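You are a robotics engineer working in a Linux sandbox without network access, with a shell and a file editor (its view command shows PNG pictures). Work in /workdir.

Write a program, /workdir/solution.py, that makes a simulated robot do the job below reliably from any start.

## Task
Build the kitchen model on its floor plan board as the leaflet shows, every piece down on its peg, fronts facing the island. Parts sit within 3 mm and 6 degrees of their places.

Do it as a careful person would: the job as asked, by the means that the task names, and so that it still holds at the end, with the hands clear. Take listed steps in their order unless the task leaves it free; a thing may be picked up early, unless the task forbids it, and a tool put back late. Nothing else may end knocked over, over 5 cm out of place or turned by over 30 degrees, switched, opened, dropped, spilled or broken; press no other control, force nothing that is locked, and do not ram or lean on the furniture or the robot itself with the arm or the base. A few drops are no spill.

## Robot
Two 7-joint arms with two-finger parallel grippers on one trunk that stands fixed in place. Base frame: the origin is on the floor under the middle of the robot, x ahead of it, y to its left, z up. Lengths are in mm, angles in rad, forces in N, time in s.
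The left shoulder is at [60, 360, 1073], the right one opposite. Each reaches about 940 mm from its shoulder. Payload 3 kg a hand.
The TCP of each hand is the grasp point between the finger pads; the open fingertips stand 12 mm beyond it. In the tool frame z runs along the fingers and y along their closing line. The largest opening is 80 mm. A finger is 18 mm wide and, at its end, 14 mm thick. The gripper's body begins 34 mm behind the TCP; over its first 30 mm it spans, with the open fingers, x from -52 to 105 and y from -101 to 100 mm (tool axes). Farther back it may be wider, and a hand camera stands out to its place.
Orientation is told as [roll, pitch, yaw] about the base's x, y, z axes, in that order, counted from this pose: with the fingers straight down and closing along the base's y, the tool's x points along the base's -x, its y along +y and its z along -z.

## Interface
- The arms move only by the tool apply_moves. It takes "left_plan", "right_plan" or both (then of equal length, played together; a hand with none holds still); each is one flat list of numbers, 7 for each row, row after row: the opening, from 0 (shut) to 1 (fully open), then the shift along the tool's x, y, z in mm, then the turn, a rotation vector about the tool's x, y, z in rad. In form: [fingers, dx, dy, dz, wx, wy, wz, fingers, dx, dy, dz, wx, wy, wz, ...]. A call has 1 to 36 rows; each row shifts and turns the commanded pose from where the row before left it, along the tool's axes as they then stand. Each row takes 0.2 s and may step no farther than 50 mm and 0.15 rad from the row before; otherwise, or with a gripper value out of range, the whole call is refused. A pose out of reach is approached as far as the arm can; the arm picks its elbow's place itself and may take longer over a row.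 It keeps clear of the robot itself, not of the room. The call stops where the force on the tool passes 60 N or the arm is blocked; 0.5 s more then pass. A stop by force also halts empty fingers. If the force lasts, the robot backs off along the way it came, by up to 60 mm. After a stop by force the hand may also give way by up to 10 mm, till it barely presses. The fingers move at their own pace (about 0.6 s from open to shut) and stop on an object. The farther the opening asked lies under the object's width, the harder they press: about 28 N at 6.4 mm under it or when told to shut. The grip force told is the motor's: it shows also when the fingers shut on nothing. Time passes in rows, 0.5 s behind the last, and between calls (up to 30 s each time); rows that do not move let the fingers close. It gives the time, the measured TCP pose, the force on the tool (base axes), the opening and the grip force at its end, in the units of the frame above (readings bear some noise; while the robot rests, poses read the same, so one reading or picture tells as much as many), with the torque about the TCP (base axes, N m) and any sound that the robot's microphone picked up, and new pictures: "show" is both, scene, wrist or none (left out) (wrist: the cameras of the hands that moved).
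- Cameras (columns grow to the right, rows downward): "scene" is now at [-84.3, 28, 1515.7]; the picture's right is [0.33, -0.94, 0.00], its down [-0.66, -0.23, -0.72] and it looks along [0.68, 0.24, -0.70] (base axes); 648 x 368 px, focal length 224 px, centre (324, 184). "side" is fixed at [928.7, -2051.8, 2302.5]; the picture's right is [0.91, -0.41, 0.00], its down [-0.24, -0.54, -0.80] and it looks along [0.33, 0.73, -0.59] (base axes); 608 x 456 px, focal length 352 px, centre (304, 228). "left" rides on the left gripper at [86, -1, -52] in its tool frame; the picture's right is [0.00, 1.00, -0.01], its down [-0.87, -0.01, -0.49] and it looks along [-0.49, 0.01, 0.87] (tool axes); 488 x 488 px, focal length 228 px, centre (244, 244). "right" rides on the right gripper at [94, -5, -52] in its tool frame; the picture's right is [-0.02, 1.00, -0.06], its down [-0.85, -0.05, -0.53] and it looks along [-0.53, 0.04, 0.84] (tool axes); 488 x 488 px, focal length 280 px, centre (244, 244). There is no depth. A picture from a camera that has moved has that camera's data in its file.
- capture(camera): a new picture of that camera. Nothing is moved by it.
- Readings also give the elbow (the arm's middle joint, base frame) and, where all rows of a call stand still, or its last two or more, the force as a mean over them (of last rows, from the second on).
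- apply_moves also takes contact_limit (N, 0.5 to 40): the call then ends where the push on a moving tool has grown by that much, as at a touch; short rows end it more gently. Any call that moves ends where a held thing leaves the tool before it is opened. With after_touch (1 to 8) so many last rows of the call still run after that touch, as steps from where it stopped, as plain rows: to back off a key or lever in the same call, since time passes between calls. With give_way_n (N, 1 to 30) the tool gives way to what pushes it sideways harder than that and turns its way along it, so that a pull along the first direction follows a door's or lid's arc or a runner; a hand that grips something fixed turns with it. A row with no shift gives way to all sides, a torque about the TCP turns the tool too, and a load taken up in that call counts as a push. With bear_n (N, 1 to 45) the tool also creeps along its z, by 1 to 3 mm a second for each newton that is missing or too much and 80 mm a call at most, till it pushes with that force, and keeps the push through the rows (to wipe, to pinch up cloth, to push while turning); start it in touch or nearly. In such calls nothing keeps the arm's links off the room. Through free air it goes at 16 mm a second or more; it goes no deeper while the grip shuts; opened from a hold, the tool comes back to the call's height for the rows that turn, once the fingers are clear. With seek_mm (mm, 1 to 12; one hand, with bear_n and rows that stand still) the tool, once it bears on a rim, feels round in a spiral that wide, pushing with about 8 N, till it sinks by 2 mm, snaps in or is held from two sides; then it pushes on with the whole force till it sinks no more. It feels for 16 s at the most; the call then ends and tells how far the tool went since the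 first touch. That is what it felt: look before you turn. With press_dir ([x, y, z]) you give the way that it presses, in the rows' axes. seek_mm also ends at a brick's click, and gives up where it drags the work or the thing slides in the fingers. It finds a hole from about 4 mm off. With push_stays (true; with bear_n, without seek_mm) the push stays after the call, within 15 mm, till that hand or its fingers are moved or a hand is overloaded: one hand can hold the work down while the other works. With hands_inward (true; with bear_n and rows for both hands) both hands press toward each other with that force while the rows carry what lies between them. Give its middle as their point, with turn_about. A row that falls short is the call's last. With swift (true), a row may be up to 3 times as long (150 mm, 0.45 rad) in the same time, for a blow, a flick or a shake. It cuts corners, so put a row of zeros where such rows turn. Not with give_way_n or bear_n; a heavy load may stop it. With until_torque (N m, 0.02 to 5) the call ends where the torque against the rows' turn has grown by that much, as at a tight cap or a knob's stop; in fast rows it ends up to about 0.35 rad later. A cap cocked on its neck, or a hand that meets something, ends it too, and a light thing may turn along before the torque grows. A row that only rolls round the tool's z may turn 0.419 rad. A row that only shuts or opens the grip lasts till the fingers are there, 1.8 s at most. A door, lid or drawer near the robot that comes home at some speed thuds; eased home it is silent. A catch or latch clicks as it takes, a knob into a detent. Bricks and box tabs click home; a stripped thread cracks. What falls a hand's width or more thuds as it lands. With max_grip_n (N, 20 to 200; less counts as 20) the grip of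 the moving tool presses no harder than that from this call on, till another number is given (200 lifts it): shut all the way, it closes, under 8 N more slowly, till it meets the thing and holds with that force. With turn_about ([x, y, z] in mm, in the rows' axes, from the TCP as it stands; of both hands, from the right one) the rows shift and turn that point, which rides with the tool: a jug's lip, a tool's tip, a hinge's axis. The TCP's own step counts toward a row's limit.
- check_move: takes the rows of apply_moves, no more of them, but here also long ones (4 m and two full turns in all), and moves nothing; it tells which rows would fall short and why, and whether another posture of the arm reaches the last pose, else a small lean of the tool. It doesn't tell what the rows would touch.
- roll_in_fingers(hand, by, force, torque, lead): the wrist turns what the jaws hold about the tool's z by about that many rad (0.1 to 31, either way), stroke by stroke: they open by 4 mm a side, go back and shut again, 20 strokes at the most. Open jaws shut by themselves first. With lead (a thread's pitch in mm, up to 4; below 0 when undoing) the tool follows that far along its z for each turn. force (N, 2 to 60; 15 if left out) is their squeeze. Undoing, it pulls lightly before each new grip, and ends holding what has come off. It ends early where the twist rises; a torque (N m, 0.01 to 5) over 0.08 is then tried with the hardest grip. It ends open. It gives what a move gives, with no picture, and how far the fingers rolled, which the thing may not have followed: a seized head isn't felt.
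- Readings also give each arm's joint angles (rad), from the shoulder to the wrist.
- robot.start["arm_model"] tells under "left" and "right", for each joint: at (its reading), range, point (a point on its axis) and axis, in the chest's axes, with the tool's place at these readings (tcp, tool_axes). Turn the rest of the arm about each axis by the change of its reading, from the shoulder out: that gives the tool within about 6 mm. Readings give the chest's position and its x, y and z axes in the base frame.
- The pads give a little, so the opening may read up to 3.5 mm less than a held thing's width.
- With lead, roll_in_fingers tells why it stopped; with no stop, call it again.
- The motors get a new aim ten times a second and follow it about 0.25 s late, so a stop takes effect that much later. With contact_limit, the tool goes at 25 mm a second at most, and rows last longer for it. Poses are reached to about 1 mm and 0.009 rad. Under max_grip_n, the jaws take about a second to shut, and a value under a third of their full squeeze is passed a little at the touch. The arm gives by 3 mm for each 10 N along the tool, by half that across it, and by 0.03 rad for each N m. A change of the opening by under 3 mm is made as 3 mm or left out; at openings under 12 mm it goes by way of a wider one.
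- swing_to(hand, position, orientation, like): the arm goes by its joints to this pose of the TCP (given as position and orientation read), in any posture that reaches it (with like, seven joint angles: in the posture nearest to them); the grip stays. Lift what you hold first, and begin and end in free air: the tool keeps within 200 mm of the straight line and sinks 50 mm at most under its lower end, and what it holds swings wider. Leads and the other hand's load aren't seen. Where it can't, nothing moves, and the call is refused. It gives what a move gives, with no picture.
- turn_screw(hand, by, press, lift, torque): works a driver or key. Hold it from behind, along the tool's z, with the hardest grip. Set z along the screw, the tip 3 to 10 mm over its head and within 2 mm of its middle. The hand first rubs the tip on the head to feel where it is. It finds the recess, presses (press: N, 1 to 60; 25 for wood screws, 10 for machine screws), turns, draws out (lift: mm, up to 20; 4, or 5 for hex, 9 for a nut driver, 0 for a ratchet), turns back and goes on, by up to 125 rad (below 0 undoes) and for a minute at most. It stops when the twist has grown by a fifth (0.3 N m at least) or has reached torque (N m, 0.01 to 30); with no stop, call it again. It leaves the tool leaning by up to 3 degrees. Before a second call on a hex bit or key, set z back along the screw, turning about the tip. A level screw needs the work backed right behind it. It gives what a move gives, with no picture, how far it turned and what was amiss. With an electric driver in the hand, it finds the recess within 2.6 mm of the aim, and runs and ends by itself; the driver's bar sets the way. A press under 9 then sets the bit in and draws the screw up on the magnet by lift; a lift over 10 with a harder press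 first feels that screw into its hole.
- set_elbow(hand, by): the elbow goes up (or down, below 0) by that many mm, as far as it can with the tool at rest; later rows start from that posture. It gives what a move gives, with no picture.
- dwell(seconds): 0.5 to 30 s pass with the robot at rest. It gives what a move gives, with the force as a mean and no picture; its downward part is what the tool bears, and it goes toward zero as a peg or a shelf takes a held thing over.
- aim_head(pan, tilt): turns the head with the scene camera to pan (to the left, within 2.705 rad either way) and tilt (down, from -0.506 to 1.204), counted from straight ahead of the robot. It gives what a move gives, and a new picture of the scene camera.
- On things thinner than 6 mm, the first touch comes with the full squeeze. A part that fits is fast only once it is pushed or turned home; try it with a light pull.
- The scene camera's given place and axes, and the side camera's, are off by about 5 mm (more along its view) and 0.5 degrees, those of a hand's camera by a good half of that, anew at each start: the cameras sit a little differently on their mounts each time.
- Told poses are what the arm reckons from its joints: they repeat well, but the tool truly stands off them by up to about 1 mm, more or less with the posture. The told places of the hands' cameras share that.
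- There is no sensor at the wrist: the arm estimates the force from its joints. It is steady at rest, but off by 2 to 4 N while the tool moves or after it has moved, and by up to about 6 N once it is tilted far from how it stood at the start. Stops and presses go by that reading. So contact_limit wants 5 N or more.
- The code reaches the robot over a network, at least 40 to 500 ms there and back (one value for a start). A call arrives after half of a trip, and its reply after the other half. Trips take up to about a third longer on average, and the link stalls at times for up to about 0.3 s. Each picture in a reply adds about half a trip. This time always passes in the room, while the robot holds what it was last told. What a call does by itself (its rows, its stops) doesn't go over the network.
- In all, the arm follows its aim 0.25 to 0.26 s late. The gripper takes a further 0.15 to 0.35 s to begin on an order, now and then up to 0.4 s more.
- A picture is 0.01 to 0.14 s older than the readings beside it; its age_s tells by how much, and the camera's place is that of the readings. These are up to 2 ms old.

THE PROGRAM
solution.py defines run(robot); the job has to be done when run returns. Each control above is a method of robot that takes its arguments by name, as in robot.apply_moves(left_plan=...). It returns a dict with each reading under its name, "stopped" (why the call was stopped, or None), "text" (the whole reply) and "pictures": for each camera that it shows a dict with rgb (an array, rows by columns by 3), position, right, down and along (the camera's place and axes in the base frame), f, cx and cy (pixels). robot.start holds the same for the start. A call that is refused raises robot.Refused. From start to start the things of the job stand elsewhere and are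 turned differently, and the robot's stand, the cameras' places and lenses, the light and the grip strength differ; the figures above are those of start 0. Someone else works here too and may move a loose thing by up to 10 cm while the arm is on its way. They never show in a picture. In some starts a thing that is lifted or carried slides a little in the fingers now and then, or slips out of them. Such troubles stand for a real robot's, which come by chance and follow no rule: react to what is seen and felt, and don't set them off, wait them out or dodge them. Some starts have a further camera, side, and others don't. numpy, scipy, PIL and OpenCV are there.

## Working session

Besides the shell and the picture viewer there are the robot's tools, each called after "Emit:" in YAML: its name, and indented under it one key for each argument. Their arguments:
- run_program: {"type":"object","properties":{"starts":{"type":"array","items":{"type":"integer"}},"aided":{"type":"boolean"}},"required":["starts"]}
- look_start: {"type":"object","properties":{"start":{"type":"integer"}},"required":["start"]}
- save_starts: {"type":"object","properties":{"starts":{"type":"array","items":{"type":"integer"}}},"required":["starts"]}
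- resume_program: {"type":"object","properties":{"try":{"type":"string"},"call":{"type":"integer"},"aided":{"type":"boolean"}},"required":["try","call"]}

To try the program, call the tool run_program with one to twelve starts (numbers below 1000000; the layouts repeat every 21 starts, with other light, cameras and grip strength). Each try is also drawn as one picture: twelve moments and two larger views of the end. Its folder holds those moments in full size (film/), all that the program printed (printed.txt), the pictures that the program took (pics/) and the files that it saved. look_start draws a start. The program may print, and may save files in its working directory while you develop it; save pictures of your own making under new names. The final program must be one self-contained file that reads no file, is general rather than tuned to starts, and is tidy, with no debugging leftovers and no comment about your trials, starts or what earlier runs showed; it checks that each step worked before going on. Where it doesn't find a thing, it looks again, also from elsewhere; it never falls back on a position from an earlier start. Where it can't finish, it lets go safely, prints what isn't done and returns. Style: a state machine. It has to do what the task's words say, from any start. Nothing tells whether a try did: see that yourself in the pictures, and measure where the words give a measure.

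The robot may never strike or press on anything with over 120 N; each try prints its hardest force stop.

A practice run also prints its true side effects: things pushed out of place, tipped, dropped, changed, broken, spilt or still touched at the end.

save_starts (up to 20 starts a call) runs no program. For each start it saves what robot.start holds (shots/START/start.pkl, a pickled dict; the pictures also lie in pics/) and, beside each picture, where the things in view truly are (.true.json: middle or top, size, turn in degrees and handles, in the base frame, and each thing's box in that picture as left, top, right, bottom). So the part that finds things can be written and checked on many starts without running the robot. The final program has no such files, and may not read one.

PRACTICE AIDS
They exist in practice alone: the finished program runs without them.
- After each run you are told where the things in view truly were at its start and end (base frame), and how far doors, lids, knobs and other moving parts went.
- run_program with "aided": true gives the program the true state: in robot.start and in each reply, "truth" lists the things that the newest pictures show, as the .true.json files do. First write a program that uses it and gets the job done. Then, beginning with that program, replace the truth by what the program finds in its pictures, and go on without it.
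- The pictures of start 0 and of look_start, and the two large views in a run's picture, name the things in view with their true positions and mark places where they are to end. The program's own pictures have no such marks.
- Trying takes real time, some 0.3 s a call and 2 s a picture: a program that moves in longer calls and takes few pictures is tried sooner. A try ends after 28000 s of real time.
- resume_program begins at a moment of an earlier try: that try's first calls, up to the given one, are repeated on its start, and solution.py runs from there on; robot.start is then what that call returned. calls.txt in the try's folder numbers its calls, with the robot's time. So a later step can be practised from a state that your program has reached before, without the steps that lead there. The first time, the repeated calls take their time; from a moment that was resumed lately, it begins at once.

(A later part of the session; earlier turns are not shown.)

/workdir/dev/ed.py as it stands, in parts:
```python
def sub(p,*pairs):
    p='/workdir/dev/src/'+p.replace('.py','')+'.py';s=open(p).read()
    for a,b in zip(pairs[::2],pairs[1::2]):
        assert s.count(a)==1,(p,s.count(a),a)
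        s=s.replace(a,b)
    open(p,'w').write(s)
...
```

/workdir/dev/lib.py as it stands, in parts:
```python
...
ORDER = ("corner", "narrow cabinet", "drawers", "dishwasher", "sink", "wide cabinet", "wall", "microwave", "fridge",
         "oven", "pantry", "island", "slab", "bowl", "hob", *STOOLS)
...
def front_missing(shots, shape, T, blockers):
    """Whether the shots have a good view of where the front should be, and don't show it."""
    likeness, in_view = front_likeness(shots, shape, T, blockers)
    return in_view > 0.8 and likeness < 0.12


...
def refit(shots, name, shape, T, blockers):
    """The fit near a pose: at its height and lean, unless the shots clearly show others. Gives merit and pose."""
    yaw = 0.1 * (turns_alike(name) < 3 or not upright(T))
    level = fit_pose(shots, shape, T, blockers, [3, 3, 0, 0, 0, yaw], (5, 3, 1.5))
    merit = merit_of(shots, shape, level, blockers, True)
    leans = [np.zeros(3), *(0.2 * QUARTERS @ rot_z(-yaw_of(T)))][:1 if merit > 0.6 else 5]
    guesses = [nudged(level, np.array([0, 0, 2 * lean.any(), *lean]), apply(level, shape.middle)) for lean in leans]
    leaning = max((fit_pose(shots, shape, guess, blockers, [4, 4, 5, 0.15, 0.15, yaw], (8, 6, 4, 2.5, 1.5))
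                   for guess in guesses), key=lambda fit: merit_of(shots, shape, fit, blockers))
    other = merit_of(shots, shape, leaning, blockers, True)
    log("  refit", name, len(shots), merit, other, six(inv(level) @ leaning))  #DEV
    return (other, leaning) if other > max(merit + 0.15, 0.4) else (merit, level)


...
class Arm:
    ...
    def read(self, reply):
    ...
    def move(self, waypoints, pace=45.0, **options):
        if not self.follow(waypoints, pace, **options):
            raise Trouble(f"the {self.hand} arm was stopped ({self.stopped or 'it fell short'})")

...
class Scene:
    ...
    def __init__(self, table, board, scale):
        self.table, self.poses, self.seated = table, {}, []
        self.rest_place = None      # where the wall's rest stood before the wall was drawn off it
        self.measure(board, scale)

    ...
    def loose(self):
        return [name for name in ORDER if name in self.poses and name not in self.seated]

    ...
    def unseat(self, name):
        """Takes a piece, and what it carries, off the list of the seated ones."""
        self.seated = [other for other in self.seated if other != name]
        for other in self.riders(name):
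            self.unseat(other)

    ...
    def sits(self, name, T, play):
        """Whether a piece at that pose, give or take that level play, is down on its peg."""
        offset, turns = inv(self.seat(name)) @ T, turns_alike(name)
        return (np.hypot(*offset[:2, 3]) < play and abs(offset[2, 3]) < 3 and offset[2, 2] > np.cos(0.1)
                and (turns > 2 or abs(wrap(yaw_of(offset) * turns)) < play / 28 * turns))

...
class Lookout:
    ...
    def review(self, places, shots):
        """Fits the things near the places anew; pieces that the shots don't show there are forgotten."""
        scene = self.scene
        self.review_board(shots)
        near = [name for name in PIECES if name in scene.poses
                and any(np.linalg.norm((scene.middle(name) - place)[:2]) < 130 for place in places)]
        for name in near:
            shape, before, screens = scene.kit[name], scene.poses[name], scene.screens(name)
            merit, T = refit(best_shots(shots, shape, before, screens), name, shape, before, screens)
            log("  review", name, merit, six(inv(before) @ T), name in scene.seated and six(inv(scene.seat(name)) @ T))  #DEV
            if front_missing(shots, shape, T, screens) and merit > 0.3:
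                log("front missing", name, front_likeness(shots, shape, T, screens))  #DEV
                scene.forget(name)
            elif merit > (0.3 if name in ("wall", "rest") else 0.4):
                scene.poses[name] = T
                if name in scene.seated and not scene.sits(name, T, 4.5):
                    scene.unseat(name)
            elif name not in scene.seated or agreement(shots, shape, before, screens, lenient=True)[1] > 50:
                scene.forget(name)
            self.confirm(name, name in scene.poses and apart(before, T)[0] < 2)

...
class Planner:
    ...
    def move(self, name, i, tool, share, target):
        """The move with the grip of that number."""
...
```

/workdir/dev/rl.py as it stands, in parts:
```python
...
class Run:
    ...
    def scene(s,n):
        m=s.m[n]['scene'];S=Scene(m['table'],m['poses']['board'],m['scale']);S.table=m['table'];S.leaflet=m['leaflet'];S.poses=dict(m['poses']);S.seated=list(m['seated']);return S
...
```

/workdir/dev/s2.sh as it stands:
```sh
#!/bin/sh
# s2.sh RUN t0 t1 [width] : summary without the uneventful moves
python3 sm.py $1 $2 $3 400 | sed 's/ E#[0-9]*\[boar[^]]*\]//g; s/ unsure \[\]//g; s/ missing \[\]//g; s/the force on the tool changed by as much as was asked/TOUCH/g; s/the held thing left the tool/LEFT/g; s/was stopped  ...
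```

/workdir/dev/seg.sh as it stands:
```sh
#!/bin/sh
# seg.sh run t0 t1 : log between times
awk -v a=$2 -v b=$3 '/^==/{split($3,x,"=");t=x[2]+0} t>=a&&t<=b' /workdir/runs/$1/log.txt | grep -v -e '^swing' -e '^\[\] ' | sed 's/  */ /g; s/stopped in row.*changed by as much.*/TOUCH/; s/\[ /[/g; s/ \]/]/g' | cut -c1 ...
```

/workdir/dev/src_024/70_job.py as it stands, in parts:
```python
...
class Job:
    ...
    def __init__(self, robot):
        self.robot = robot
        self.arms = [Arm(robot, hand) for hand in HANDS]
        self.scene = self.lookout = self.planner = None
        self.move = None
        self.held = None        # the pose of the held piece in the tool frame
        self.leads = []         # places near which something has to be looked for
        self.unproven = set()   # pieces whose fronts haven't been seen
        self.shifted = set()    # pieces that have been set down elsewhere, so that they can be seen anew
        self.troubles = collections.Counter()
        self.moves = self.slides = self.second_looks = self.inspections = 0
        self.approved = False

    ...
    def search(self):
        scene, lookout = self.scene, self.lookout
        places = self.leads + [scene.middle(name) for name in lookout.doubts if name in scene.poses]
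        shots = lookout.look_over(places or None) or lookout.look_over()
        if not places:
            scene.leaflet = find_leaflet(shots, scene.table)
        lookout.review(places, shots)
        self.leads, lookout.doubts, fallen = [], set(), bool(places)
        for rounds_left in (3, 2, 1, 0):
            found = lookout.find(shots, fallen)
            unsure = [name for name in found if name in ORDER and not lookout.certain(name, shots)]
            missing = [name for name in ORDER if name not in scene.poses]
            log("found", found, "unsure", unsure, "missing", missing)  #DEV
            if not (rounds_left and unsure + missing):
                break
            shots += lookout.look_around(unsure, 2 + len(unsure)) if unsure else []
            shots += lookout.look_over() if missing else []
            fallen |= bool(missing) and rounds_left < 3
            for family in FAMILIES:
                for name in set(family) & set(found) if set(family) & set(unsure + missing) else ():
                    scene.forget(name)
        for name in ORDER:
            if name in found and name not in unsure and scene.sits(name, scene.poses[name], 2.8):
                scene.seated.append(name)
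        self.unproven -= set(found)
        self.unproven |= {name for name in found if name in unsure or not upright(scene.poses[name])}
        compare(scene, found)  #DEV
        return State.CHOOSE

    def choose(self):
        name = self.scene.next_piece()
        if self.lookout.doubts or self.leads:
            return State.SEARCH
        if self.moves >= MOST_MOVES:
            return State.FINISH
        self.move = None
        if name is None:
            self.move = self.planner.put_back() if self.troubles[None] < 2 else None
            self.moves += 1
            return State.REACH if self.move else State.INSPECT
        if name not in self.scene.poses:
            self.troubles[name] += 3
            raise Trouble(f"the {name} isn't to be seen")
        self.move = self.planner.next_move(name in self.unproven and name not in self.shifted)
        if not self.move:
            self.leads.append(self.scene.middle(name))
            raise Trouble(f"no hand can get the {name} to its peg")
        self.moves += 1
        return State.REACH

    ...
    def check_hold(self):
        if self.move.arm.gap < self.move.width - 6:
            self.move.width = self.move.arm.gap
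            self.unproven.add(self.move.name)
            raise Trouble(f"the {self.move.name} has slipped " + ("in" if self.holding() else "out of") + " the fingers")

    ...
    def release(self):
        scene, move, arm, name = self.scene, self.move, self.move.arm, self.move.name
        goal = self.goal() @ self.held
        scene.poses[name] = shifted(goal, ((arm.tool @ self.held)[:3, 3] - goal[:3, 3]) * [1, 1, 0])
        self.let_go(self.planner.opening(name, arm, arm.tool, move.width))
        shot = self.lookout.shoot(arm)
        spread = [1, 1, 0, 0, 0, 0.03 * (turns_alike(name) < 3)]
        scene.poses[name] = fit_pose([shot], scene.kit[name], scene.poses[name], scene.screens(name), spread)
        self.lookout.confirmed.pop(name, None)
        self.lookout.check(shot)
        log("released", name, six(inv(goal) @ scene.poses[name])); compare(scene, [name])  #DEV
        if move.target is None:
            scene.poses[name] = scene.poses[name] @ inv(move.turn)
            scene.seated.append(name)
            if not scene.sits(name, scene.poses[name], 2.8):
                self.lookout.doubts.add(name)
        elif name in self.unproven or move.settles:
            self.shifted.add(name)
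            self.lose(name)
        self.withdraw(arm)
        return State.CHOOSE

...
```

```bash
cd /workdir/dev && sed -n '/^def agreement/,$p' src/20_edges.py; grep -n "front missing" ../runs/02[0-4]*/log.txt | cut -c1-170
```

```text
def agreement(shots, shape, T, blockers=Boxes(), slack=1.2, lenient=False):
    """The share of a shape's visible edges that the shots show at that pose, and how many are visible."""
    matches = [Match(shot, shape, T, blockers, slack) for shot in shots]
    expected = sum(m.due(lenient) for m in matches)
    return sum(np.sum(np.abs(m.offsets) < slack) for m in matches) / max(expected, 1), expected


def skin_likeness(shots, shape, T, blockers):
    """How far the shape's visible faces have their tones at that pose, from 0 to 1."""
    values = [[0.5]]
    for shot in shots:
        eye = apply(inv(T), shot.eye)
        points, normals = shape.skin[:, 0], shape.skin[:, 1]
        world = apply(T, points)
        seen = (np.sum(unit(eye - points) * normals, 1) > 0.25) & shot.sees(world, blockers)
        seen[seen] = ~shape.cores.hide(eye, points[seen])
        for tone in set(shape.skin_tones[seen]):
            near = tone == "stone" and np.linalg.norm(eye - shape.middle) < 0.65 * shot.f
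            values.append(shot.likeness("near stone" if near else tone, shot.project(world[seen & (shape.skin_tones == tone)])))
    return np.concatenate(values).mean()


def front_likeness(shots, shape, T, blockers):
    """The correlation of the shape's front with the shots, and how well that front is in view (0 to 1)."""
    if shape.marks is None:
        return 0.0, 0.0
    points, normal, light = shape.marks
    world, total, weights = apply(T, points), 0.0, 1e-6
    for shot in shots:
        ray = shot.eye - world.mean(0)
        facing = unit(ray) @ T[:3, :3] @ normal
        if facing > 0.2:
            seen = shot.sees(world, blockers)
            if min(seen[light > 0].mean(), seen[light == 0].mean()) > 0.45:
                grey = shot.channel("grey", shot.project(world[seen])) / shot.white.mean()
                weight = (facing * shot.f / np.linalg.norm(ray)) ** 2
                total += weight * np.cov(grey, light[seen])[0, 1] / (np.hypot(grey.std(), 0.02) * light[seen].std())
                weights += weight
    return total / weights, min(1.0, weights / 0.15)


def hollow_likeness(shots, shape, T, blockers):
    """How far the walls of the shape's hollows are darker than their rims, and how well they are in view (0 to 1)."""
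    shades = [[]]
    for shot in shots:
        rays = unit(apply(inv(T), shot.eye) - shape.hollows[:, 0])
        rows = shape.hollows[np.einsum("nfi,ni->nf", shape.hollows[:, 2:], rays).min(1) > 0.3]
        if len(rows):
            rim, wall = apply(T, rows[:, 0]), apply(T, rows[:, 1])
            light, dark = (shot.channel("grey", shot.project(points)) / shot.white.mean() + 0.05 for points in (rim, wall))
            shades.append(ramp(light / dark, 1.06, 1.3)[shot.sees(rim, blockers)])
    shades = np.concatenate(shades)
    return shades.sum() / max(len(shades), 1), min(1.0, len(shades) / 20)


def front_missing(shots, shape, T, blockers):
    """Whether the shots have a good view of where the front should be, and don't show it."""
    likeness, in_view = front_likeness(shots, shape, T, blockers)
    return in_view > 0.8 and likeness < 0.12


def merit_of(shots, shape, T, blockers, lenient=False):
    """How well the shots show the shape at that pose: about 1 at best, under 0.3 where it isn't."""
    matches = [Match(shot, shape, T, blockers, 2.0) for shot in shots]
    edges = sum(np.exp(-0.5 * m.offsets ** 2).sum() for m in matches) / (sum(m.due(lenient) for m in matches) + 8)
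    signs = [sign(shots, shape, T, blockers) for sign in (front_likeness, hollow_likeness)]
    return edges * ramp(skin_likeness(shots, shape, T, blockers), 0.3, 0.85) * np.prod(
        [1 + 0.7 * in_view * (min(likeness, 0.8) - 0.5) for likeness, in_view in signs])


def fit_pose(shots, shape, T, blockers, spread, reaches=(6, 3, 1.5), frame=None):
    """Moves a shape onto its edges in the shots.

    spread tells how far it may be off: three shifts along and three turns about the axes of the
    frame, which else stands upright in the shape's middle. What has no spread is held.
    """
    frame = pose(apply(T, shape.middle)) if frame is None else frame
    own = inv(frame) @ T

    def moved(x):
        return frame @ pose(x[:3], rot(x[3:])) @ own

    x = np.zeros(6)
    for reach in reaches:
        matches = [m for m in (Match(shot, shape, moved(x), blockers, reach) for shot in shots) if len(m.points)]
        if not matches:
            break
        cameras = [m.shot.camera for m in matches]

        def errors(x):
            placed = moved(x)
            return np.concatenate([m.errors(placed, camera) for m, camera in zip(matches, cameras)])

        x = robust_solve(errors, x, np.array(spread, float), max(0.5 * reach, 0.7))
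    return moved(x)


def share_in_view(shot, shape, T, blockers):
    """The share of a shape's outline that nothing hides from the shot."""
    return len(outline_in(shot, shape, T, blockers)[0]) / max(1, len(shape.outline(apply(inv(T), shot.eye))[0]))


def slack_of(shot, point, distance=2.5):
    """That distance at the point, in pixels."""
    return distance * shot.f / np.linalg.norm(shot.eye - point)
../runs/024_start76/log.txt:1674:front missing narrow cabinet [0.07 1.  ]
```

```bash
cd /workdir/dev && sh seg.sh 024_start76 1895 1935 200 | grep -v "^  lump\|^look\|^path\|^travel" | head -70
```

```text
== CHOOSE t=1897.8
TROUBLE CHOOSE no hand can get the bowl to its peg
== RECOVER t=1897.8
== SEARCH t=1897.8
 pic 1275 left
 pic 1278 left
 pic 1281 left
 pic 1284 left
 pic 1287 left
 pic 1290 left
 review board 0.903 6817 [-0.06 0.05 0. 0. 0. 0.03]
 refit drawers 6 0.718 0.892 [6.45 0.52 -2.48 -0.8 -6.61 -4.45]
 review drawers 0.892 [4.54 0.49 -2.51 -0.72 -6.6 -2.75] [4.05 -0.18 -0.24 0.13 -5.89 -2.56]
 refit sink 6 0.59 0.676 [0.41 -0.14 -0.13 -0.29 -1.51 0.12]
 review sink 0.59 [0.12 -0.23 0. 0. 0. 0.03] [1.56 -0.16 0. 0. -0. 0.35]
 refit wide cabinet 5 0.933 0.95 [0.44 0.02 -0.23 0.01 -0.61 0.05]
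 review wide cabinet 0.933 [-0.69 -0.09 0. -0. -0. -0.24] [0.01 -0.21 0. 0. -0. -0.05]
 refit microwave 6 0.717 0.7 [-3.7 -0.12 -0.69 -0.06 1.71 0.91]
 review microwave 0.717 [0.38 0.15 0. 0. 0. -0.22] [1.39 -0.01 0. 0. 0. 1.78]
 refit fridge 6 0.67 0.727 [0.32 0.29 -0.8 -0.08 -0.36 -0.3]
 review fridge 0.67 [-0.9 -0.19 0. -0. -0. -0.05] [2.49 -0.03 0. 0. 0. -0.4]
 refit island 5 0.896 0.915 [-0.06 0.25 -0.73 0.59 0.22 -0.1]
 review island 0.896 [-0.04 -0.48 0. 0. 0. 0.16] [0.25 -0.03 0. -0. -0. 0.5]
 refit slab 6 0.79 0.853 [-0.12 0.05 -1.11 0.61 0.43 -0.11]
 review slab 0.79 [-0.15 -0.02 0. -0. 0. 0.28] [-0.4 -0.61 0. -0. 0. -0.44]
 refit bowl 5 0.414 0.468 [-0. 0.33 -0.47 6.88 2.83 -2.8]
 review bowl 0.414 [1.04 -0.76 -0.24 0.72 0.28 2.29] False
 refit hob 6 0.805 0.902 [-0.11 0.13 -1.06 1. 0.51 0.15]
 review hob 0.805 [-0.26 0.06 0. -0. -0. 0.17] [0.13 -0. -0. -0. -0. -0.71]
 refit left stool 6 0.799 0.81 [0.4 -0.26 -0.61 -0.62 -0.99 0.]
 review left stool 0.799 [-0.06 -0.13 0. 0. 0. 0.] [-0.03 -0.05 0. 0. -0. -0.]
 refit right stool 6 0.726 0.774 [1.23 -0.38 -0.92 -1.27 -2.38 -0.]
 review right stool 0.726 [-0.2 -0.28 0. 0. 0. 0.] [-0.64 0.36 0. -0. -0. -0.]
found [] unsure [] missing []
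== CHOOSE t=1921.9
TROUBLE CHOOSE no hand can get the drawers to its peg
== RECOVER t=1921.9
== SEARCH t=1921.9
 pic 1293 left
 pic 1296 left
 pic 1299 left
 pic 1302 left
 pic 1305 left
 pic 1308 left
 review board 0.913 5752 [-0.25 -0. 0. 0. 0. -0.05]
 refit corner 3 0.781 0.804 [0.16 0.58 -0.34 1.25 -0.1 -0.07]
 review corner 0.781 [0.02 0.39 0. -0. -0. -0.66] [-0.32 0.18 0. 0. -0. 0.24]
 refit narrow cabinet 4 0.533 0.588 [-0.48 -0.3 -0.54 -0.78 0.74 1.57]
 review narrow cabinet 0.533 [0.24 -0.71 0. 0. 0. -1.7] [-0.61 -0.8 0. -0. 0. -2.45]
front missing narrow cabinet [0.07 1.]
 refit drawers 4 0.934 0.932 [0.75 0.09 -0.37 -0.09 -1.14 0.23]
 review drawers 0.934 [-0.32 -0.22 0.03 0.09 0. 0.89] False
 refit dishwasher 5 0.853 0.849 [-0.35 -0.47 -0.06 -0.71 0.52 0.04]
 review dishwasher 0.853 [0.26 0.01 0. -0. 0. -0.21] [0.2 0.38 0. -0. -0. -0.51]
 refit sink 5 0.923 0.918 [0.32 -0.07 -0.07 -0.12 -0.54 -0.07]
 review sink 0.923 [-1.67 0.08 0. 0. 0. 0.12] [-0.11 -0.09 0. 0. -0. 0.47]
 refit wall 6 0.762 0.811 [-0. -0.15 -0.93 -0.01 -0.02 0.06]
 review wall 0.762 [-0.32 -0.02 0. -0. -0. 0.29] [-0.81 0.1 0. -0. 0. 0.51]
 refit microwave 6 0.832 0.876 [1.89 0.13 -1.12 -0.3 -2.32 0.47]
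 review microwave 0.832 [-0.1 -0.4 0. 0. 0. -0.7] [1.31 -0.42 0. 0. 0. 1.07]
 refit fridge 5 0.574 0.696 [-0.31 -0.41 -1.17 -0.21 0.1 1.01]
 review fridge 0.574 [-3.77 0.33 0. -0. -0. -0.71] [-1.27 0.33 0. 0. 0. -1.11]
 refit oven 5 0.632 0.772 [-0.44 0.15 -1.15 0.07 0.07 0.68]
 review oven 0.632 [-0.04 -0.21 0. -0. -0. -2.87] [-1. -0.07 0. 0. -0. -0.82]
 refit island 3 0.891 0.906 [-0.13 0.12 -0.29 0.94 0.69 -0.08]
 review island 0.891 [-0.22 0.34 0. -0. -0. -0.38] [0.03 0.31 0. -0. -0. 0.12]
 refit slab 5 0.846 0.871 [0.02 -0.13 -0.77 0.22 0.02 0.04]
 review slab 0.846 [-0.03 -0.06 0. 0. -0. -0.15] [-0.19 -1.02 0. -0. 0. -0.21]
 refit bowl 2 0.383 0.582 [0.3 -1.97 5.1 6.59 11.83 -1.41]
 review bowl 0.582 [3.68 -1.37 3.95 6.71 11.93 -0.84] False
```

```bash
cd /workdir/dev && python3 - <<'E'
from ed import *
sub('35_hunt',"other > max(merit + 0.15, 0.4)","other > max(merit + 0.15, 1.3 * merit, 0.4)")
sub('60_scene',"""        self.rest_place = None      #""","""        self.unproven = set()       # pieces whose fronts haven't been seen
        self.rest_place = None      #""")
sub('62_lookout',"""            if front_missing(shots, shape, T, screens) and merit > 0.3:
""","""            seated = name in scene.seated
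            if (name in scene.unproven or not seated) and merit > 0.3 and front_missing(shots, shape, T, screens):
""","""                scene.poses[name] = T
                if name in scene.seated and not scene.sits(name, T, 4.5):
                    scene.unseat(name)
            elif name not in scene.seated or agreement""","""                if not (seated and scene.sits(name, T, 4.5)):
                    scene.unseat(name)
                    scene.poses[name] = T
            elif not seated or agreement""")
p='src/70_job.py';s=open(p).read()
s=s.replace("        self.unproven = set()   # pieces whose fronts haven't been seen\n","")
s=s.replace("""            if name in found and name not in unsure and scene.sits(name, scene.poses[name], 2.8):
                scene.seated.append(name)
        self.unproven -= set(found)
        self.unproven |= {""","""            if name not in unsure and scene.sits(name, scene.poses[name], 2.8):
                scene.seated.append(name)
        scene.unproven -= set(found)
        scene.unproven |= {""").replace("""        for name in ORDER:
            if name not in unsure and""","""        for name in scene.loose():
            if name not in unsure and""")
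s=s.replace("name in self.unproven and name not in self.shifted","name in self.scene.unproven and name not in self.shifted")
s=s.replace("self.unproven.add(self.move.name)","self.scene.unproven.add(self.move.name)").replace("elif name in self.unproven or move.settles","elif name in scene.unproven or move.settles")
open(p,'w').write(s)
E
grep -n "unproven" src/*.py; sh build.sh; sh s2.sh 024_start77 0 1300 260 | head -30
```

```text
src/60_scene.py:10:        self.unproven = set()       # pieces whose fronts haven't been seen
src/62_lookout.py:176:            if (name in scene.unproven or not seated) and merit > 0.3 and front_missing(shots, shape, T, screens):
src/70_job.py:109:        scene.unproven -= set(found)
src/70_job.py:110:        scene.unproven |= {name for name in found if name in unsure or not upright(scene.poses[name])}
src/70_job.py:128:        self.move = self.planner.next_move(name in self.scene.unproven and name not in self.shifted)
src/70_job.py:249:            self.scene.unproven.add(self.move.name)
src/70_job.py:343:        elif name in scene.unproven or move.settles:
##### 024_start77
 L6 L6
83 SEARCH L23 unsure [oven] L3 found [microwave, fridge, oven, pantry] unsure [oven] L3 found [microwave, fridge, oven, pantry]
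251 #156 oven L>tbl
330 #195 narrow cabinet R>tbl
558 #333 fridge L>tbl MOVED#361[wall 0 0 1 y0 t90] MOVED#364[wall 12 79 0 y58 t90]
623 SEARCH MOVED#366[wall 2 -1 -3 y0 t78] L7 found [wall]
689 SEARCH L6 found [wall] ~#450 H [-3. 3.7 8.2] E#450[wall 0.7 -0.1 -0.4 y-5 t82/82] E#455[wall 0.5 -0.1 0.2 y-149 t90/90]
773 SEARCH L6 found [wall] E#474[wall 0.4 0.3 0.2 y-108 t90/90]
795 #474 wall L>tbl
795 #474 wall L>tbl
795 #474 wall L>tbl
795 #474 wall L>tbl
795 #474 wall L>tbl
795 #474 wall L>tbl
795 #474 wall L>tbl E#477[wall 0.7 0.2 0.2 y-108 t90/90] E#481[wall 0.6 0.0 0.2 y-108 t90/90] ?#494 wall 0.04 E#494[wall 50.8 -31.4 47.6 y-7 t5/78]
856 SEARCH L7 found [wall]
921 SEARCH MOVED#527[wall 4 -1 -3 y0 t78] L6 found [wall] E#555[wall -2.0 -1.2 -3.8 y3 t79/90]
982 SEARCH L7 found [wall]
1048 SEARCH MOVED#596[wall -3 2 1 y2 t78] L6 found [wall] ~#643 H [-3.4 4.7 8.5] E#643[wall 0.3 0.0 -0.2 y-4 t82/82] E#648[wall -0.3 -0.4 0.2 y137 t90/90]
1129 SEARCH L6 found [wall] E#668[wall -0.2 -0.5 0.2 y-108 t90/90]
1153 #668 wall L>tbl E#671[wall -0.1 -0.4 0.2 y-108 t90/90] E#675[wall -0.0 -0.3 0.2 y-108 t90/90]
1192 SEARCH L6 found [wall]
1259 #727 microwave L>tbl
```

```bash
cd /workdir/dev && cat src/40_arm.py src/01_dev.py
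```

```text
# ---------------------------------------------------------------- arms

UPPER_ARM, FOREARM, WRIST_OFFSET, HAND_LENGTH = 326.6, 392.8, 88.0, 207.0
SPAN = (222.0, 714.0)           # shoulder to wrist, folded and stretched
TWIST = 2.72                    # usable turn of the last joint to either side of its middle
EASY_RANGE = np.array([2.2, 4, 2.0, 4, 4, 4, 4])    # keeps the shoulder from turning over
WHY = collections.Counter()  #DEV
FULL_GAP = 80.0
RISES = (0, 15, 30, 50, 70, 95, 120, 145, 220, 320)
LINK_RADII, LINK_MARGIN = np.array([66, 74, 74, 70, 64, 58, 58, 58]), 14.0


class Trouble(Exception):
    """A step didn't go as planned."""


class NoWay(Trouble):
    """The arm can't get to a pose."""


@dataclasses.dataclass
class Journey:
    """Where a hand is to go, and what it has to keep clear of."""

    goal: np.ndarray
    body: Boxes                 # the hand and its load, in the tool frame
    obstacles: Boxes
    beyond: tuple = ()          # poses that have to be open to the arm from the goal
    cushion: Boxes = Boxes()    # what the hand alone keeps clear of


class Arm:
    """One arm: its readings, its commanded pose, its reach and the room that it takes."""

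    def __init__(self, robot, hand):
        self.robot, self.hand = robot, hand
        self.side = 1.0 if hand == "left" else -1.0
        self.model = {key: np.array(value) for key, value in robot.start["arm_model"][hand].items()}
        self.limits = np.clip(self.model["range"] + [0.02, -0.02], -EASY_RANGE[:, None], EASY_RANGE[:, None])
        self.chest = pose(robot.start["chest position"])
        self.shoulder = apply(self.chest, self.model["point"][0])
        self.read(robot.start)
        self.aim, self.opening = self.tool, min(self.gap, FULL_GAP)
        self.home = pose((300, self.side * 340, 1400), FINGERS_DOWN)
        self.other_arm = Boxes.spanning((0, 365, -215 * self.side, -480 * self.side, 1380, 1730),
                                        (-200, 135, -250 * self.side, -470 * self.side, 700, 1600))
        self.mount = np.zeros(6)
        self.first_shot = self.shoot()
        self.lens = inv(self.tool) @ self.first_shot.told

    def read(self, reply):
        R = Rotation.from_euler("xyz", reply[self.hand + "_orientation"]).as_matrix() @ FINGERS_DOWN
        self.tool = pose(reply[self.hand + "_position"], R)
        self.gap = reply[self.hand + "_finger_gap"]
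        self.force = np.array(reply[self.hand + "_wrist_force"])
        self.joints = np.array(reply[self.hand + "_joint angles"])
        self.reply = reply  #DEV
        self.stopped = reply["stopped"]
        self.text = reply["text"]  #DEV
        if "leant" in self.text: log("LEANT", [l for l in self.text.split("\n") if "leant" in l], self.joints, self.tool[:3, 3])  #DEV

    def shoot(self):
        picture = self.robot.capture(camera=self.hand)["pictures"][self.hand]
        return Shot(picture, self.mount, self.tool, hand_screen(self.gap).at(self.tool))

    def preview(self, tool):
        """A shot with a stale picture, to tell what the camera would see from that tool pose."""
        shot = copy.copy(self.first_shot)
        shot.told, shot.blockers = tool @ self.lens, hand_screen(FULL_GAP).at(tool)
        return shot

    def follow(self, waypoints, pace=45.0, turn=0.14, opening=None, rest=1, **options):
        """Moves through the waypoints at that pace per row; tells whether the move ran without a stop."""
        if opening is not None:
            self.opening = float(np.clip(opening, 0, FULL_GAP))
        steps, at = [], self.aim
        for target in waypoints:
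            distance, angle = apart(at, target)
            count = int(np.ceil(max(distance / pace, angle / turn) - 1e-4))
            steps += [between(at, target, (i + 1) / count) for i in range(count)]
            at = target
        steps += [at] * max(rest, not steps)
        for first in range(0, len(steps), 36):
            rows, passed = [], [self.aim] + steps[first:first + 36]
            for step in steps[first:first + 36]:
                change = inv(self.aim) @ step
                rows += [self.opening / FULL_GAP, *change[:3, 3], *rotvec(change[:3, :3])]
                self.aim = step
            self.read(self.robot.apply_moves(**{self.hand + "_plan": [float(v) for v in rows]}, **options))
            distance, angle = apart(self.aim, self.tool)
            if self.stopped or distance > 16 or angle > 0.1:
                self.aim = nearest_on(passed, self.tool) if "row's line" in str(self.stopped) else self.tool
                return False
        return True

    def move(self, waypoints, pace=45.0, **options):
        if not self.follow(waypoints, pace, **options):
            raise Trouble(f"the {self.hand} arm was stopped ({self.stopped or 'it fell short'})")

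    def wipe(self, waypoints, force):
        """Builds up a downward press, then moves through the waypoints in the same call."""
        length = sum(apart(a, b)[0] for a, b in zip(waypoints, waypoints[1:]))
        waypoints = [between(self.aim, waypoints[0], share) for share in (0.6, 0.8)] + list(waypoints)
        self.follow(waypoints, max(length / (34 - len(waypoints)), 4), bear_n=force, press_dir=(-self.aim[2, :3]).tolist())
        self.aim = shifted(self.aim, (self.tool - self.aim)[2, 3] * UP)

    def correction(self, target):
        """The aim that would bring the tool from where it reads to the target."""
        return target @ inv(self.tool) @ self.aim

    def home_in(self, target, point, tolerance):
        """Corrects the aim until a point that rides with the tool stands above its place at the target."""
        for share in (1.0, 0.7, 0.5):
            if np.linalg.norm((apply(target, point) - apply(self.tool, point))[:2]) < tolerance:
                break
            self.move([between(self.aim, self.correction(target), share)], 6.0, rest=0)

    def wrist(self, tools):
        """Where the hand hangs from the wrist, and the way from there to the wrist's middle."""
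        along = tools[..., :3, 2]
        root = tools[..., :3, 3] - HAND_LENGTH * along
        back = self.shoulder - root
        return root, unit(back - along * np.sum(back * along, -1, keepdims=True))

    def span(self, tools):
        root, way = self.wrist(tools)
        return np.linalg.norm(root + WRIST_OFFSET * way - self.shoulder, axis=-1)

    def lean_and_heading(self, tools):
        """Splits orientations into a lean off the plumb line and a heading within the last joint's range."""
        along, across = tools[..., :3, 2], tools[..., :3, 0]
        level = -across[..., :2] - along[..., :2] * (across[..., 2:] / np.maximum(1 - along[..., 2:], 1e-6))
        middle = self.easy_heading(tools)
        heading = middle + wrap(np.arctan2(level[..., 1], level[..., 0]) - middle)
        return unit(np.cross(-UP, along)) * np.arccos(np.clip(-along[..., 2:], -1, 1)), heading

    def easy_heading(self, tools):
        out = tools[..., :3, 3] - HAND_LENGTH * tools[..., :3, 2] - self.shoulder
        return np.arctan2(out[..., 1], out[..., 0]) - self.side * np.pi / 4

    def twist(self, tools):
        return np.abs(self.lean_and_heading(tools)[1] - self.easy_heading(tools))

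    def reaches(self, tools, spare=0.0):
        span = self.span(tools)
        return (span > SPAN[0] + spare) & (span < SPAN[1] - spare) & (self.twist(tools) < TWIST)

    def within_reach(self, tool):
        """The pose, shifted level towards or away from the shoulder as far as the arm needs."""
        for _ in range(4):
            span = self.span(tool)
            excess = span - np.clip(span, SPAN[0] - 5, SPAN[1] - 1)
            if abs(excess) < 0.2:
                break
            tool = shifted(tool, -excess * unit((self.wrist(tool)[0] - self.shoulder) * [1, 1, 0]))
        return tool

    def chain(self, joints):
        """The tool pose at these joint angles, the Jacobian (m, rad), and each joint's axis and point."""
        R, shift, axes, points = np.eye(3), self.chest[:3, 3], np.zeros((7, 3)), np.zeros((7, 3))
        for i, turn in enumerate(joints - self.model["at"]):
            axes[i], points[i] = R @ self.model["axis"][i], R @ self.model["point"][i] + shift
            step = rot(axes[i] * turn)
            R, shift = step @ R, step @ (shift - points[i]) + points[i]
        tool = pose(R @ self.model["tcp"] + shift, R @ self.model["tool_axes"].T)
        return tool, np.vstack([np.cross(axes, tool[:3, 3] - points).T / 1000, axes.T]), axes, points

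    def solve(self, joints, target, nudge=0.0):
        """The nearest joint angles that put the tool at a pose close by, or None if a joint would leave its easy range."""
        low, high = np.minimum(self.limits[:, 0], joints - 0.01), np.maximum(self.limits[:, 1], joints + 0.01)
        joints = joints + nudge
        for _ in range(8):
            tool, slopes, _, _ = self.chain(joints)
            turn = cv2.Rodrigues(target[:3, :3] @ tool[:3, :3].T)[0].ravel()
            error = np.concatenate([(target[:3, 3] - tool[:3, 3]) / 1000, turn])
            if np.abs(error).max() < 4e-4:
                WHY.update(np.flatnonzero((joints < low) | (joints > high)) + 1)  #DEV
                return joints if np.all((low < joints) & (joints < high)) else None
            joints = joints + slopes.T @ np.linalg.solve(slopes @ slopes.T + 1e-5 * np.eye(6), error)
        return None

    def link_room(self, joints, obstacles):
        """How far the arm's links, taken as balls, stay from the obstacles."""
        _, _, axes, points = self.chain(joints)
        elbow, wrist = points[3], points[4]
        forearm = axes[4] * np.sign(axes[4] @ (elbow - wrist))
        balls = np.array([points[2], elbow + 45 * axes[3], elbow - 45 * axes[3], wrist + 320 * forearm,
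                          wrist + 220 * forearm, wrist + 110 * forearm - self.side * 60 * axes[5],
                          wrist - self.side * 72 * axes[5], wrist])
        return (obstacles.distances(balls) - LINK_RADII).min()

    def swivel(self, joints):
        """How far the elbow stands beside the upright plane through shoulder and wrist."""
        points = self.chain(joints)[3]
        return (points[3] - points[0]) @ unit(np.cross(UP, points[4] - points[0]))

    def postures(self, joints, obstacles):
        """This posture, then those that the elbow can swing to while the tool rests, the most upright first."""
        if abs(self.swivel(joints)) < 110:
            yield joints
        tool, found = self.chain(joints)[0], [joints]
        need = min(LINK_MARGIN, self.link_room(joints, obstacles) - 3)
        for sense in (-1, 1):
            q, way = joints, sense * np.linalg.svd(self.chain(joints)[1])[2][-1]
            for _ in range(10):
                idle = np.linalg.svd(self.chain(q)[1])[2][-1]
                way = idle * np.sign(idle @ way)
                q = self.solve(q, tool, 0.25 * way)
                if q is None or self.link_room(q, obstacles) < need or abs(q[2]) > max(1.5, abs(joints[2])):
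                    break
                found.append(q)
        yield from sorted(found, key=lambda q: abs(self.swivel(q)) + 40 * abs(q[2]) + 30 * abs(q[4])
                          - 1.5 * min(self.link_room(q, obstacles), 70))

    def track(self, joints, way, obstacles):
        """The postures in which the arm would follow the way, as far as it reaches and stays clear."""
        need, passed = min(LINK_MARGIN, self.link_room(joints, obstacles) - 1), []
        for tool in way:
            joints = self.solve(joints, tool)
            if joints is None or self.link_room(joints, obstacles) < need:
                break
            passed.append(joints)
        return passed

    def sure_steps(self, postures, obstacles):
        """How many of the postures ahead stay clear even if the elbow wanders farther than is reckoned."""
        elbow = self.chain(self.joints)[3][3]
        for i, joints in enumerate(postures):
            drift = min(50, 0.4 * np.linalg.norm(self.chain(joints)[3][3] - elbow))
            if 5 < i < len(postures) - 2 and self.link_room(joints, obstacles) < drift:
                return i
        return len(postures)

    def legs(self, joints, way, obstacles, beyond=()):
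        """Splits a way into legs (posture to start in, poses, last posture) that keep the links clear, or None.

        The poses beyond its end have to be open to the arm without a further change of posture.
        """
        legs = []
        while len(legs) < 5:
            best = (joints, [])
            for posture in self.postures(joints, obstacles):
                passed = self.track(posture, [*way, *beyond], obstacles)
                if len(passed) == len(way) + len(beyond):
                    return legs + [(posture, way, passed[-1])]
                best = max(best, (posture, passed), key=lambda option: len(option[1]))
            count = min(len(best[1]) - 1, len(way))
            if count < 1:
                break
            joints = best[1][count - 1]
            legs.append((best[0], way[:count], joints))
            way = way[count:]
        return None

    def take_posture(self, joints):
        """Swings the elbow in small steps, so that the tool stays where it is."""
        start = self.joints
        count = int(np.ceil(np.abs(joints - start).max() / 0.4 - 0.15))
        orientation = Rotation.from_matrix(self.aim[:3, :3] @ FINGERS_DOWN).as_euler("xyz")
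        for i in range(count):
            like = start + (joints - start) * (i + 1) / count
            self.read(self.robot.swing_to(hand=self.hand, position=self.aim[:3, 3].tolist(),
                                          orientation=orientation.tolist(), like=like.tolist()))
            log("swing", self.hand, like, self.joints, apart(self.aim, self.tool), self.text.split("\n")[0])  #DEV

    def rehearse(self, joints, start, journey):
        """The posture in which a journey would end, or None if there is no clear way."""
        obstacles, beyond = journey.obstacles + self.other_arm, journey.beyond
        way = self.route(start, journey.goal, journey.body, obstacles + journey.cushion)
        legs = way and self.legs(joints, way, obstacles, beyond)
        if not legs: log("  rehearsal fails", "legs" if way else "route", len(beyond))  #DEV
        return legs[-1][-1] if legs else None

    def travel(self, journey, pace=45.0, **options):
        """Makes a journey by a clear way. The other arm has to be at home."""
        obstacles, beyond = journey.obstacles + self.other_arm, journey.beyond
        ends = self.aim, journey.goal, journey.body, obstacles + journey.cushion
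        way = self.route(*ends) or self.route(*ends, margin=5.0)
        for _ in range(16 if way else 0):
            legs = self.legs(self.joints, way, obstacles, beyond)
            if not legs:
                break
            self.take_posture(legs[0][0])
            passed = self.track(self.joints, [*way, *beyond], obstacles)
            through = len(passed) == len(way) + len(beyond)
            leg = way[:self.sure_steps(passed[:min(len(way), len(passed) - (not through))], obstacles)]
            if leg and not self.confirms(leg):
                break
            if leg:
                self.move(leg, pace, **options)
            way = way[len(leg):]
            if through and not way:
                return
        log("no way", way is None, self.aim[:3, 3], journey.goal[:3, 3], self.joints)  #DEV
        raise NoWay(f"the {self.hand} arm has no clear way")

    def confirms(self, waypoints):
        """Asks the robot whether it can follow the waypoints from where it stands."""
        keep = np.unique(np.linspace(0, len(waypoints) - 1, min(36, len(waypoints))).round().astype(int))
        rows, at = [], self.aim
        for i in keep:
            change = inv(at) @ waypoints[i]
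            rows += [self.opening / FULL_GAP, *change[:3, 3], *rotvec(change[:3, :3])]
            at = waypoints[i]
        try:
            return "fall short" not in self.robot.check_move(**{self.hand + "_plan": [float(v) for v in rows]})["text"]
        except self.robot.Refused:
            return False

    def body(self, gap):
        """The hand with its camera and bracket, in the tool frame."""
        camera = Boxes.spanning((-14, 14, -14, 14, -27, 1)).at(self.lens)
        bracket = Boxes.spanning((30, self.lens[0, 3], -12, 12, -100, self.lens[2, 3] - 16))
        return hand_boxes(gap) + camera + bracket

    def wrist_boxes(self, tools):
        root, way = self.wrist(tools)
        frames = tools.copy()
        frames[:, :3] = np.stack([way, np.cross(tools[:, :3, 2], way), tools[:, :3, 2], root], -1)
        return Boxes.spanning((30, 150, 56 * self.side, -120 * self.side, -70, 55)).at_each(frames)

    def sweep(self, start, goal, step=30.0):
        """Poses from start to goal that turn the hand the way round that its last joint allows."""
        (lean0, heading0), (lean1, heading1) = self.lean_and_heading(start), self.lean_and_heading(goal)
        travel = goal[:3, 3] - start[:3, 3]
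        turn = np.hypot(heading1 - heading0, np.linalg.norm(lean1 - lean0))
        count = max(1, int(np.ceil(max(np.linalg.norm(travel) / step, turn / 0.125))))
        return [pose(start[:3, 3] + k * travel,
                     rot(lean0 + k * (lean1 - lean0)) @ rot_z(heading0 + k * (heading1 - heading0)) @ FINGERS_DOWN)
                for k in np.arange(1, count + 1) / count]

    def clearances(self, tools, body, obstacles, far=24.0):
        """How far the hand, with what it holds, and the wrist stay from the obstacles at each pose."""
        hand = body.at_each(tools).gaps(obstacles, far).reshape(len(tools), len(body) * len(obstacles))
        return np.hstack([hand, self.wrist_boxes(tools).gaps(obstacles, far)]).min(1, initial=far)

    def detours(self, start, goal):
        """The corners of ways from start to goal: rising gently; up, level and down; then bent away from the sides."""
        low, high = sorted((start[2, 3], goal[2, 3]))
        for rise in RISES[:6]:
            if rise + 15 < goal[2, 3] - start[2, 3] < 170:
                yield [start, self.within_reach(shifted(start, rise * UP)), goal]
        lower = [low + rise for rise in (145, 70, 15) if low + rise < high - 40]
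        asides = [(-80, -40 * self.side, 0), (30, -100 * self.side, 0), (-160, -80 * self.side, 0)]
        for height, aside in itertools.chain(
                itertools.product(lower + [high + rise for rise in RISES], [None]),
                itertools.product(lower + [high + rise for rise in (30, 80, 140, 220)], asides)):
            if height < max(high, self.home[2, 3]) + 1:
                corners = [shifted(end, (height - end[2, 3]) * UP) for end in (start, goal)]
                corners[1:1] = [shifted(corner, aside) for corner in corners if aside]
                yield [start] + [self.within_reach(corner) for corner in corners] + [goal]

    def route(self, start, goal, body, obstacles, margin=14.0):
        """The simplest way from start to goal that keeps the body clear, or None."""
        ends = np.array([start, goal])
        rooms = self.clearances(ends, body, obstacles)
        for corners in self.detours(start, goal):
            way = [self.within_reach(tool) for a, b in zip(corners, corners[1:])
                   if max(apart(a, b)) > 0.01 for tool in self.sweep(a, b, 42.0)][:-1] + [goal]
            tools = np.array(way + [between(a, b, 0.5) for a, b in zip([start] + way, way)])
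            away = np.linalg.norm(tools[:, None, :3, 3] - ends[:, :3, 3], axis=2)
            aside = (np.linalg.norm(tools[:, None, :2, 3] - ends[:, :2, 3], axis=2)
                     + 70 * np.linalg.norm(tools[:, None, :3, :3] - ends[:, :3, :3], axis=(2, 3)))
            need = np.minimum(rooms - 1.5, 0.7 * rooms) + 0.2 * np.maximum(aside - 4, 0)
            need = np.minimum(margin, np.maximum(need, np.where(away > 150, 2, -np.inf)).min(1))
            if np.all(self.clearances(tools, body, obstacles, margin) >= need):
                return way
        return None

    def viewpoints(self, chance, points, ways, near, obstacles, count=12000):
        """Clear poses, drawn by chance, from which the camera faces one of the points from about its way."""
        pick = chance.integers(len(points), size=count)
        outward = unit(ways[pick] + chance.normal(0, 0.25, (count, 3)))
        eyes = points[pick] + outward * near * chance.uniform(0.7, 1.8, (count, 1))
        leans, headings = chance.normal(0, 0.35, (count, 3)) * [1, 1, 0], chance.uniform(-np.pi, np.pi, (count, 1)) * UP
        tools = np.tile(np.eye(4), (count, 1, 1))
        tools[:, :3, :3] = (Rotation.from_rotvec(leans) * Rotation.from_rotvec(headings)).as_matrix() @ FINGERS_DOWN
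        tools[:, :3, 3] = eyes - tools[:, :3, :3] @ self.lens[:3, 3]
        facing = np.sum(tools[:, :3, :3] @ self.lens[:3, 2] * outward, 1) < -0.87
        ahead = (tools[:, 0, 3] > 280) & (tools[:, 1, 3] * self.side > -300)
        tools = tools[facing & ahead & (np.linalg.norm(leans, axis=1) < 0.7) & self.reaches(tools, 10)][:600]
        return tools[self.clearances(tools, self.body(FULL_GAP), obstacles + self.other_arm) > 18][:250]
import sys, time, pickle  #DEV
np.set_printoptions(precision=2, suppress=True, linewidth=200)  #DEV
CAP = 3200; LOG = [sys.stdout]; SPY = [None]  #DEV
def log(*a):  #DEV
    print(*[np.round(x, 3) if isinstance(x, (float, np.floating)) or (isinstance(x, tuple) and x and isinstance(x[0], float)) else x for x in a], file=LOG[0], flush=True)  #DEV
def six(T):  #DEV
    return np.concatenate([T[:3, 3], np.degrees(rotvec(T[:3, :3]))])  #DEV
TRUE_NAMES={"corner block":"corner","narrow cabinet block":"narrow cabinet","drawer block":"drawers","dishwasher block":"dishwasher","sink block":"sink","wide cabinet block":"wide cabinet","microwave block":"microwave","fridge block":"fridge","oven block":"oven","pantry block":"pantry","cupboard wall block":"wall","island block":"island","model island slab":"slab","hob block":"hob","model bowl piece":"bowl","model stool piece":"stool","peg rest":"rest","floor plan board":"board"}  #DEV
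INJECT = False; DROP = dict(now=False, done=set())  #DEV
def inject(job):  #DEV
    if 'rng' not in DROP: DROP['rng'] = np.random.default_rng(int(abs(job.scene.board.sum()) * 1000)); DROP['late'] = DROP['rng'].random() < .5  #DEV
    n = job.move.name  #DEV
    if INJECT and n not in DROP['done'] and n in ORDER: DROP['done'].add(n); DROP['now'] = DROP['rng'].random() < (.9 * (n in ORDER[11:]) if DROP['late'] else .4)  #DEV
class Spy:  #DEV
    def __init__(s, r): s.r = r; s.T = {}; s.now = []; s.n = 0; s.file = open('shots.pkl', 'wb'); s.note(r.start); pickle.dump({k: v for k, v in r.start.items() if k != 'pictures'}, s.file)  #DEV
    def note(s, rep):  #DEV
        if rep.get('pictures'): s.now = rep.get('truth', [])  #DEV
        for t in rep.get('truth', []) if rep.get('pictures') else []:  #DEV
            n = TRUE_NAMES.get(t['name'])  #DEV
            if n and n != 'stool':  #DEV
                o = s.T.get(n); s.T[n] = t  #DEV
                if o and (np.linalg.norm(np.subtract(o['centre'], t['centre'])) > 2.5 or abs(o['tilt'] - t['tilt']) > 3): log('  TRUE moved', n, o['centre'], '->', t['centre'], o['yaw'], '->', t['yaw'], 'tilt', t['tilt'])  #DEV
    def __getattr__(s, k):  #DEV
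        v = getattr(s.r, k)  #DEV
        if k in ('start', 'Refused'): return v  #DEV
        def f(**kw):  #DEV
            if k == 'apply_moves' and DROP['now']:  #DEV
                DROP['now'] = False; key = [q for q in kw if q.endswith('plan')][0]; g = DROP['rng']; rows = list(kw[key][:7 * g.integers(4, 11)]); w = [*g.uniform(-.09, .09, 2), 0]  #DEV
                rows += [0, 0, 0, -12, 0, 0, 0] * 3 + [0, 0, 0, -4, *w] * 5 + [1, 0, 0, 0, 0, 0, 0] * 5 + [0, 0, 0, 0, *(-x for x in w)] * 5  #DEV
                s.n += 1; rep = v(**{key: [float(x) for x in rows]}); rep['stopped'] = 'INJECTED: the held thing left the tool'; return rep  #DEV
            s.n += 1; rep = v(**kw); s.note(rep); s.cam = kw.get('camera'); return rep  #DEV
        return f  #DEV
def spy(robot):  #DEV
    LOG[0] = open('log.txt', 'w'); SPY[0] = Spy(robot); return SPY[0]  #DEV
def record(scene, shot):  #DEV
    s = SPY[0]  #DEV
    if s: log('  pic', s.n, s.cam); pickle.dump(dict(n=s.n, cam=s.cam, told=shot.told, f=shot.f, centre=shot.centre, mount=shot.mount.copy(), tool=shot.tool, blockers=shot.blockers.__dict__, truth=s.now, scene=scene and dict(table=scene.table, scale=scene.scale, leaflet=scene.leaflet, poses=dict(scene.poses), seated=list(scene.seated))), s.file); s.file.flush()  #DEV
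def compare(scene, names):  #DEV
    s = SPY[0]  #DEV
    for n in names if s else ():  #DEV
        ts = [t for t in s.now if TRUE_NAMES.get(t['name']) == 'stool'] if n in STOOLS else [s.T[n]] if n in s.T else []  #DEV
        if ts and n in scene.poses:  #DEV
            c = scene.middle(n); t = min(ts, key=lambda t: np.linalg.norm(c - t['centre'])); m = turns_alike(n)  #DEV
            log('  ERR' if t in s.now else '  err(old)', n, (c - t['centre']).round(1), 'yaw', round(np.degrees(wrap((yaw_of(scene.poses[n]) - np.radians(t['yaw'])) * m) / m) * (m < 3), 1), 'tilt', round(np.degrees(np.arccos(min(1, scene.poses[n][2, 2]))), 1), t['tilt'])  #DEV
def report():  #DEV
    import resource; log('cpu', time.process_time(), resource.getrusage(0).ru_maxrss // 1024)  #DEV
```

```bash
cd /workdir/runs/024_start77 && ls && cat printed.txt | cut -c1-250 | head; grep -n -i "force\|stop" calls.txt | head; sed -n 1,3p calls.txt | cut -c1-200; grep -n "stroke wiped\|stroke touch\|stroke push\|^stroke\|closed" log.txt | sed 's/  */ /g' | sed -n 8,60p | cut -c1-150
```

```text
calls.txt
film
film.png
log.txt
pics
printed.txt
shots.pkl
solution.py
carry: the left arm has no clear way
grasp: the bowl isn't at the fingers
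The model is built.
1 0.1 s capture
2 0.4 s capture
3 2.8 s apply_moves
376:closed 31.3 31.151 [1. 1. 2.6]
410:closed 54.3 53.996 [ 2.7 -0.6 -0.4]
435:stroke touch True [0.96 0.11 0.31] [ 1.9 -0.3 -1.7]
438:stroke wiped [ 0.86 -0.79 -0.31 0. 0. 0.11] [-1.6 -1.8 7.3] want [819.42 555.16 745.92] -92.473
479:stroke touch True [-0.45 -0.26 0.21] [ 0.6 0.8 -1. ]
482:stroke wiped [ 1.71 -7.03 2.99 -0.11 -0. 2.05] [ 0.4 -3. 1.2] want [759.47 557.75 745.92] -92.473
522:stroke push 6.281 [ 0.3 -0.5 -0.5]
529:stroke touch True [ 0.4 -0.26 0.07] [-1. 1.3 -0.1]
531:stroke 80.0 True 79.9 [ 2. -0.4 -0.6]
534:stroke 16 True 16.5 [ 2. -0.7 -0.9]
537:closed 16.2 16.614 [ 2. -0.3 -0.9]
620:closed 16.5 16.614 [1.6 0.1 0.6]
675:stroke touch True [-0.6 0.14 0.34] [-0.5 0.3 -0.3]
678:stroke wiped [ 0.46 -2.2 -0.2 0.04 -0.06 -0.21] [ 2.3 1.2 14.9] want [819.42 555.16 745.92] -92.473
718:stroke touch True [ 0.41 -0.42 0.21] [ 2.3 0.2 -0.3]
721:stroke wiped [-0.06 -1.97 3.49 0.69 -0.4 -0.23] [2.3 1.2 6.2] want [788.37 531.48 745.92] -92.473
761:stroke touch True [ 0.52 -0.15 6.84] [0. 0.4 1. ]
764:stroke wiped [ 3.49 -4.53 3.74 1.41 0.11 -0.23] [ 4.8 -2.7 10.7] want [789.45 556.46 745.92] -92.473
806:stroke push 7.563 [-1.6 -0.1 -0.6]
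813:stroke touch True [ 0.17 0.21 -0.13] [0.6 3.1 0.8]
815:stroke 80.0 True 79.7 [ 0.4 0.1 -1.1]
818:stroke 16 True 16.2 [ 2.7 -3.7 0.7]
821:closed 16.2 16.614 [ 1.8 -2.6 1.5]
876:closed 31.3 31.151 [0.9 0.1 0.8]
929:closed 31.3 31.151 [1.1 0.4 1.9]
962:closed 31.1 31.151 [-0.5 0.3 0.3]
990:closed 31.3 31.151 [0.9 1.1 1.2]
1023:closed 31.3 31.151 [ 2.1 -0.8 -2.1]
1056:closed 31.3 31.151 [ 2.4 1.7 -0.1]
1125:closed 31.3 31.151 [ 1.5 -0.7 -0.2]
1182:closed 31.3 31.151 [-0.7 1.6 -2. ]
1207:closed 31.3 31.151 [-0.6 0.8 -1.6]
1263:closed 9.2 10.903 [1.5 2.3 1.2]
1298:closed 35.9 36.343 [ 1.4 1.3 -1.6]
1374:closed 19.2 20.768 [0.8 0.6 0.4]
1398:closed 16.5 18.691 [ 1.9 1.1 -1.5]
1450:closed 17.0 18.691 [-0.1 0.7 0.3]
1501:closed 19.2 20.768 [ 1.1 1.8 -0.3]
1525:closed 16.7 18.691 [ 2.7 0.8 -1.4]
1579:closed 17.3 18.691 [-0.1 0.7 2. ]
1639:closed 17.3 18.691 [-0.4 -0.1 -0.9]
1699:closed 51.0 51.919 [2. 0.6 0.5]
1732:closed 19.4 20.768 [ 1.3 -1.4 -2.2]
1757:closed 19.4 20.768 [ 0.7 1.8 -1.5]
```

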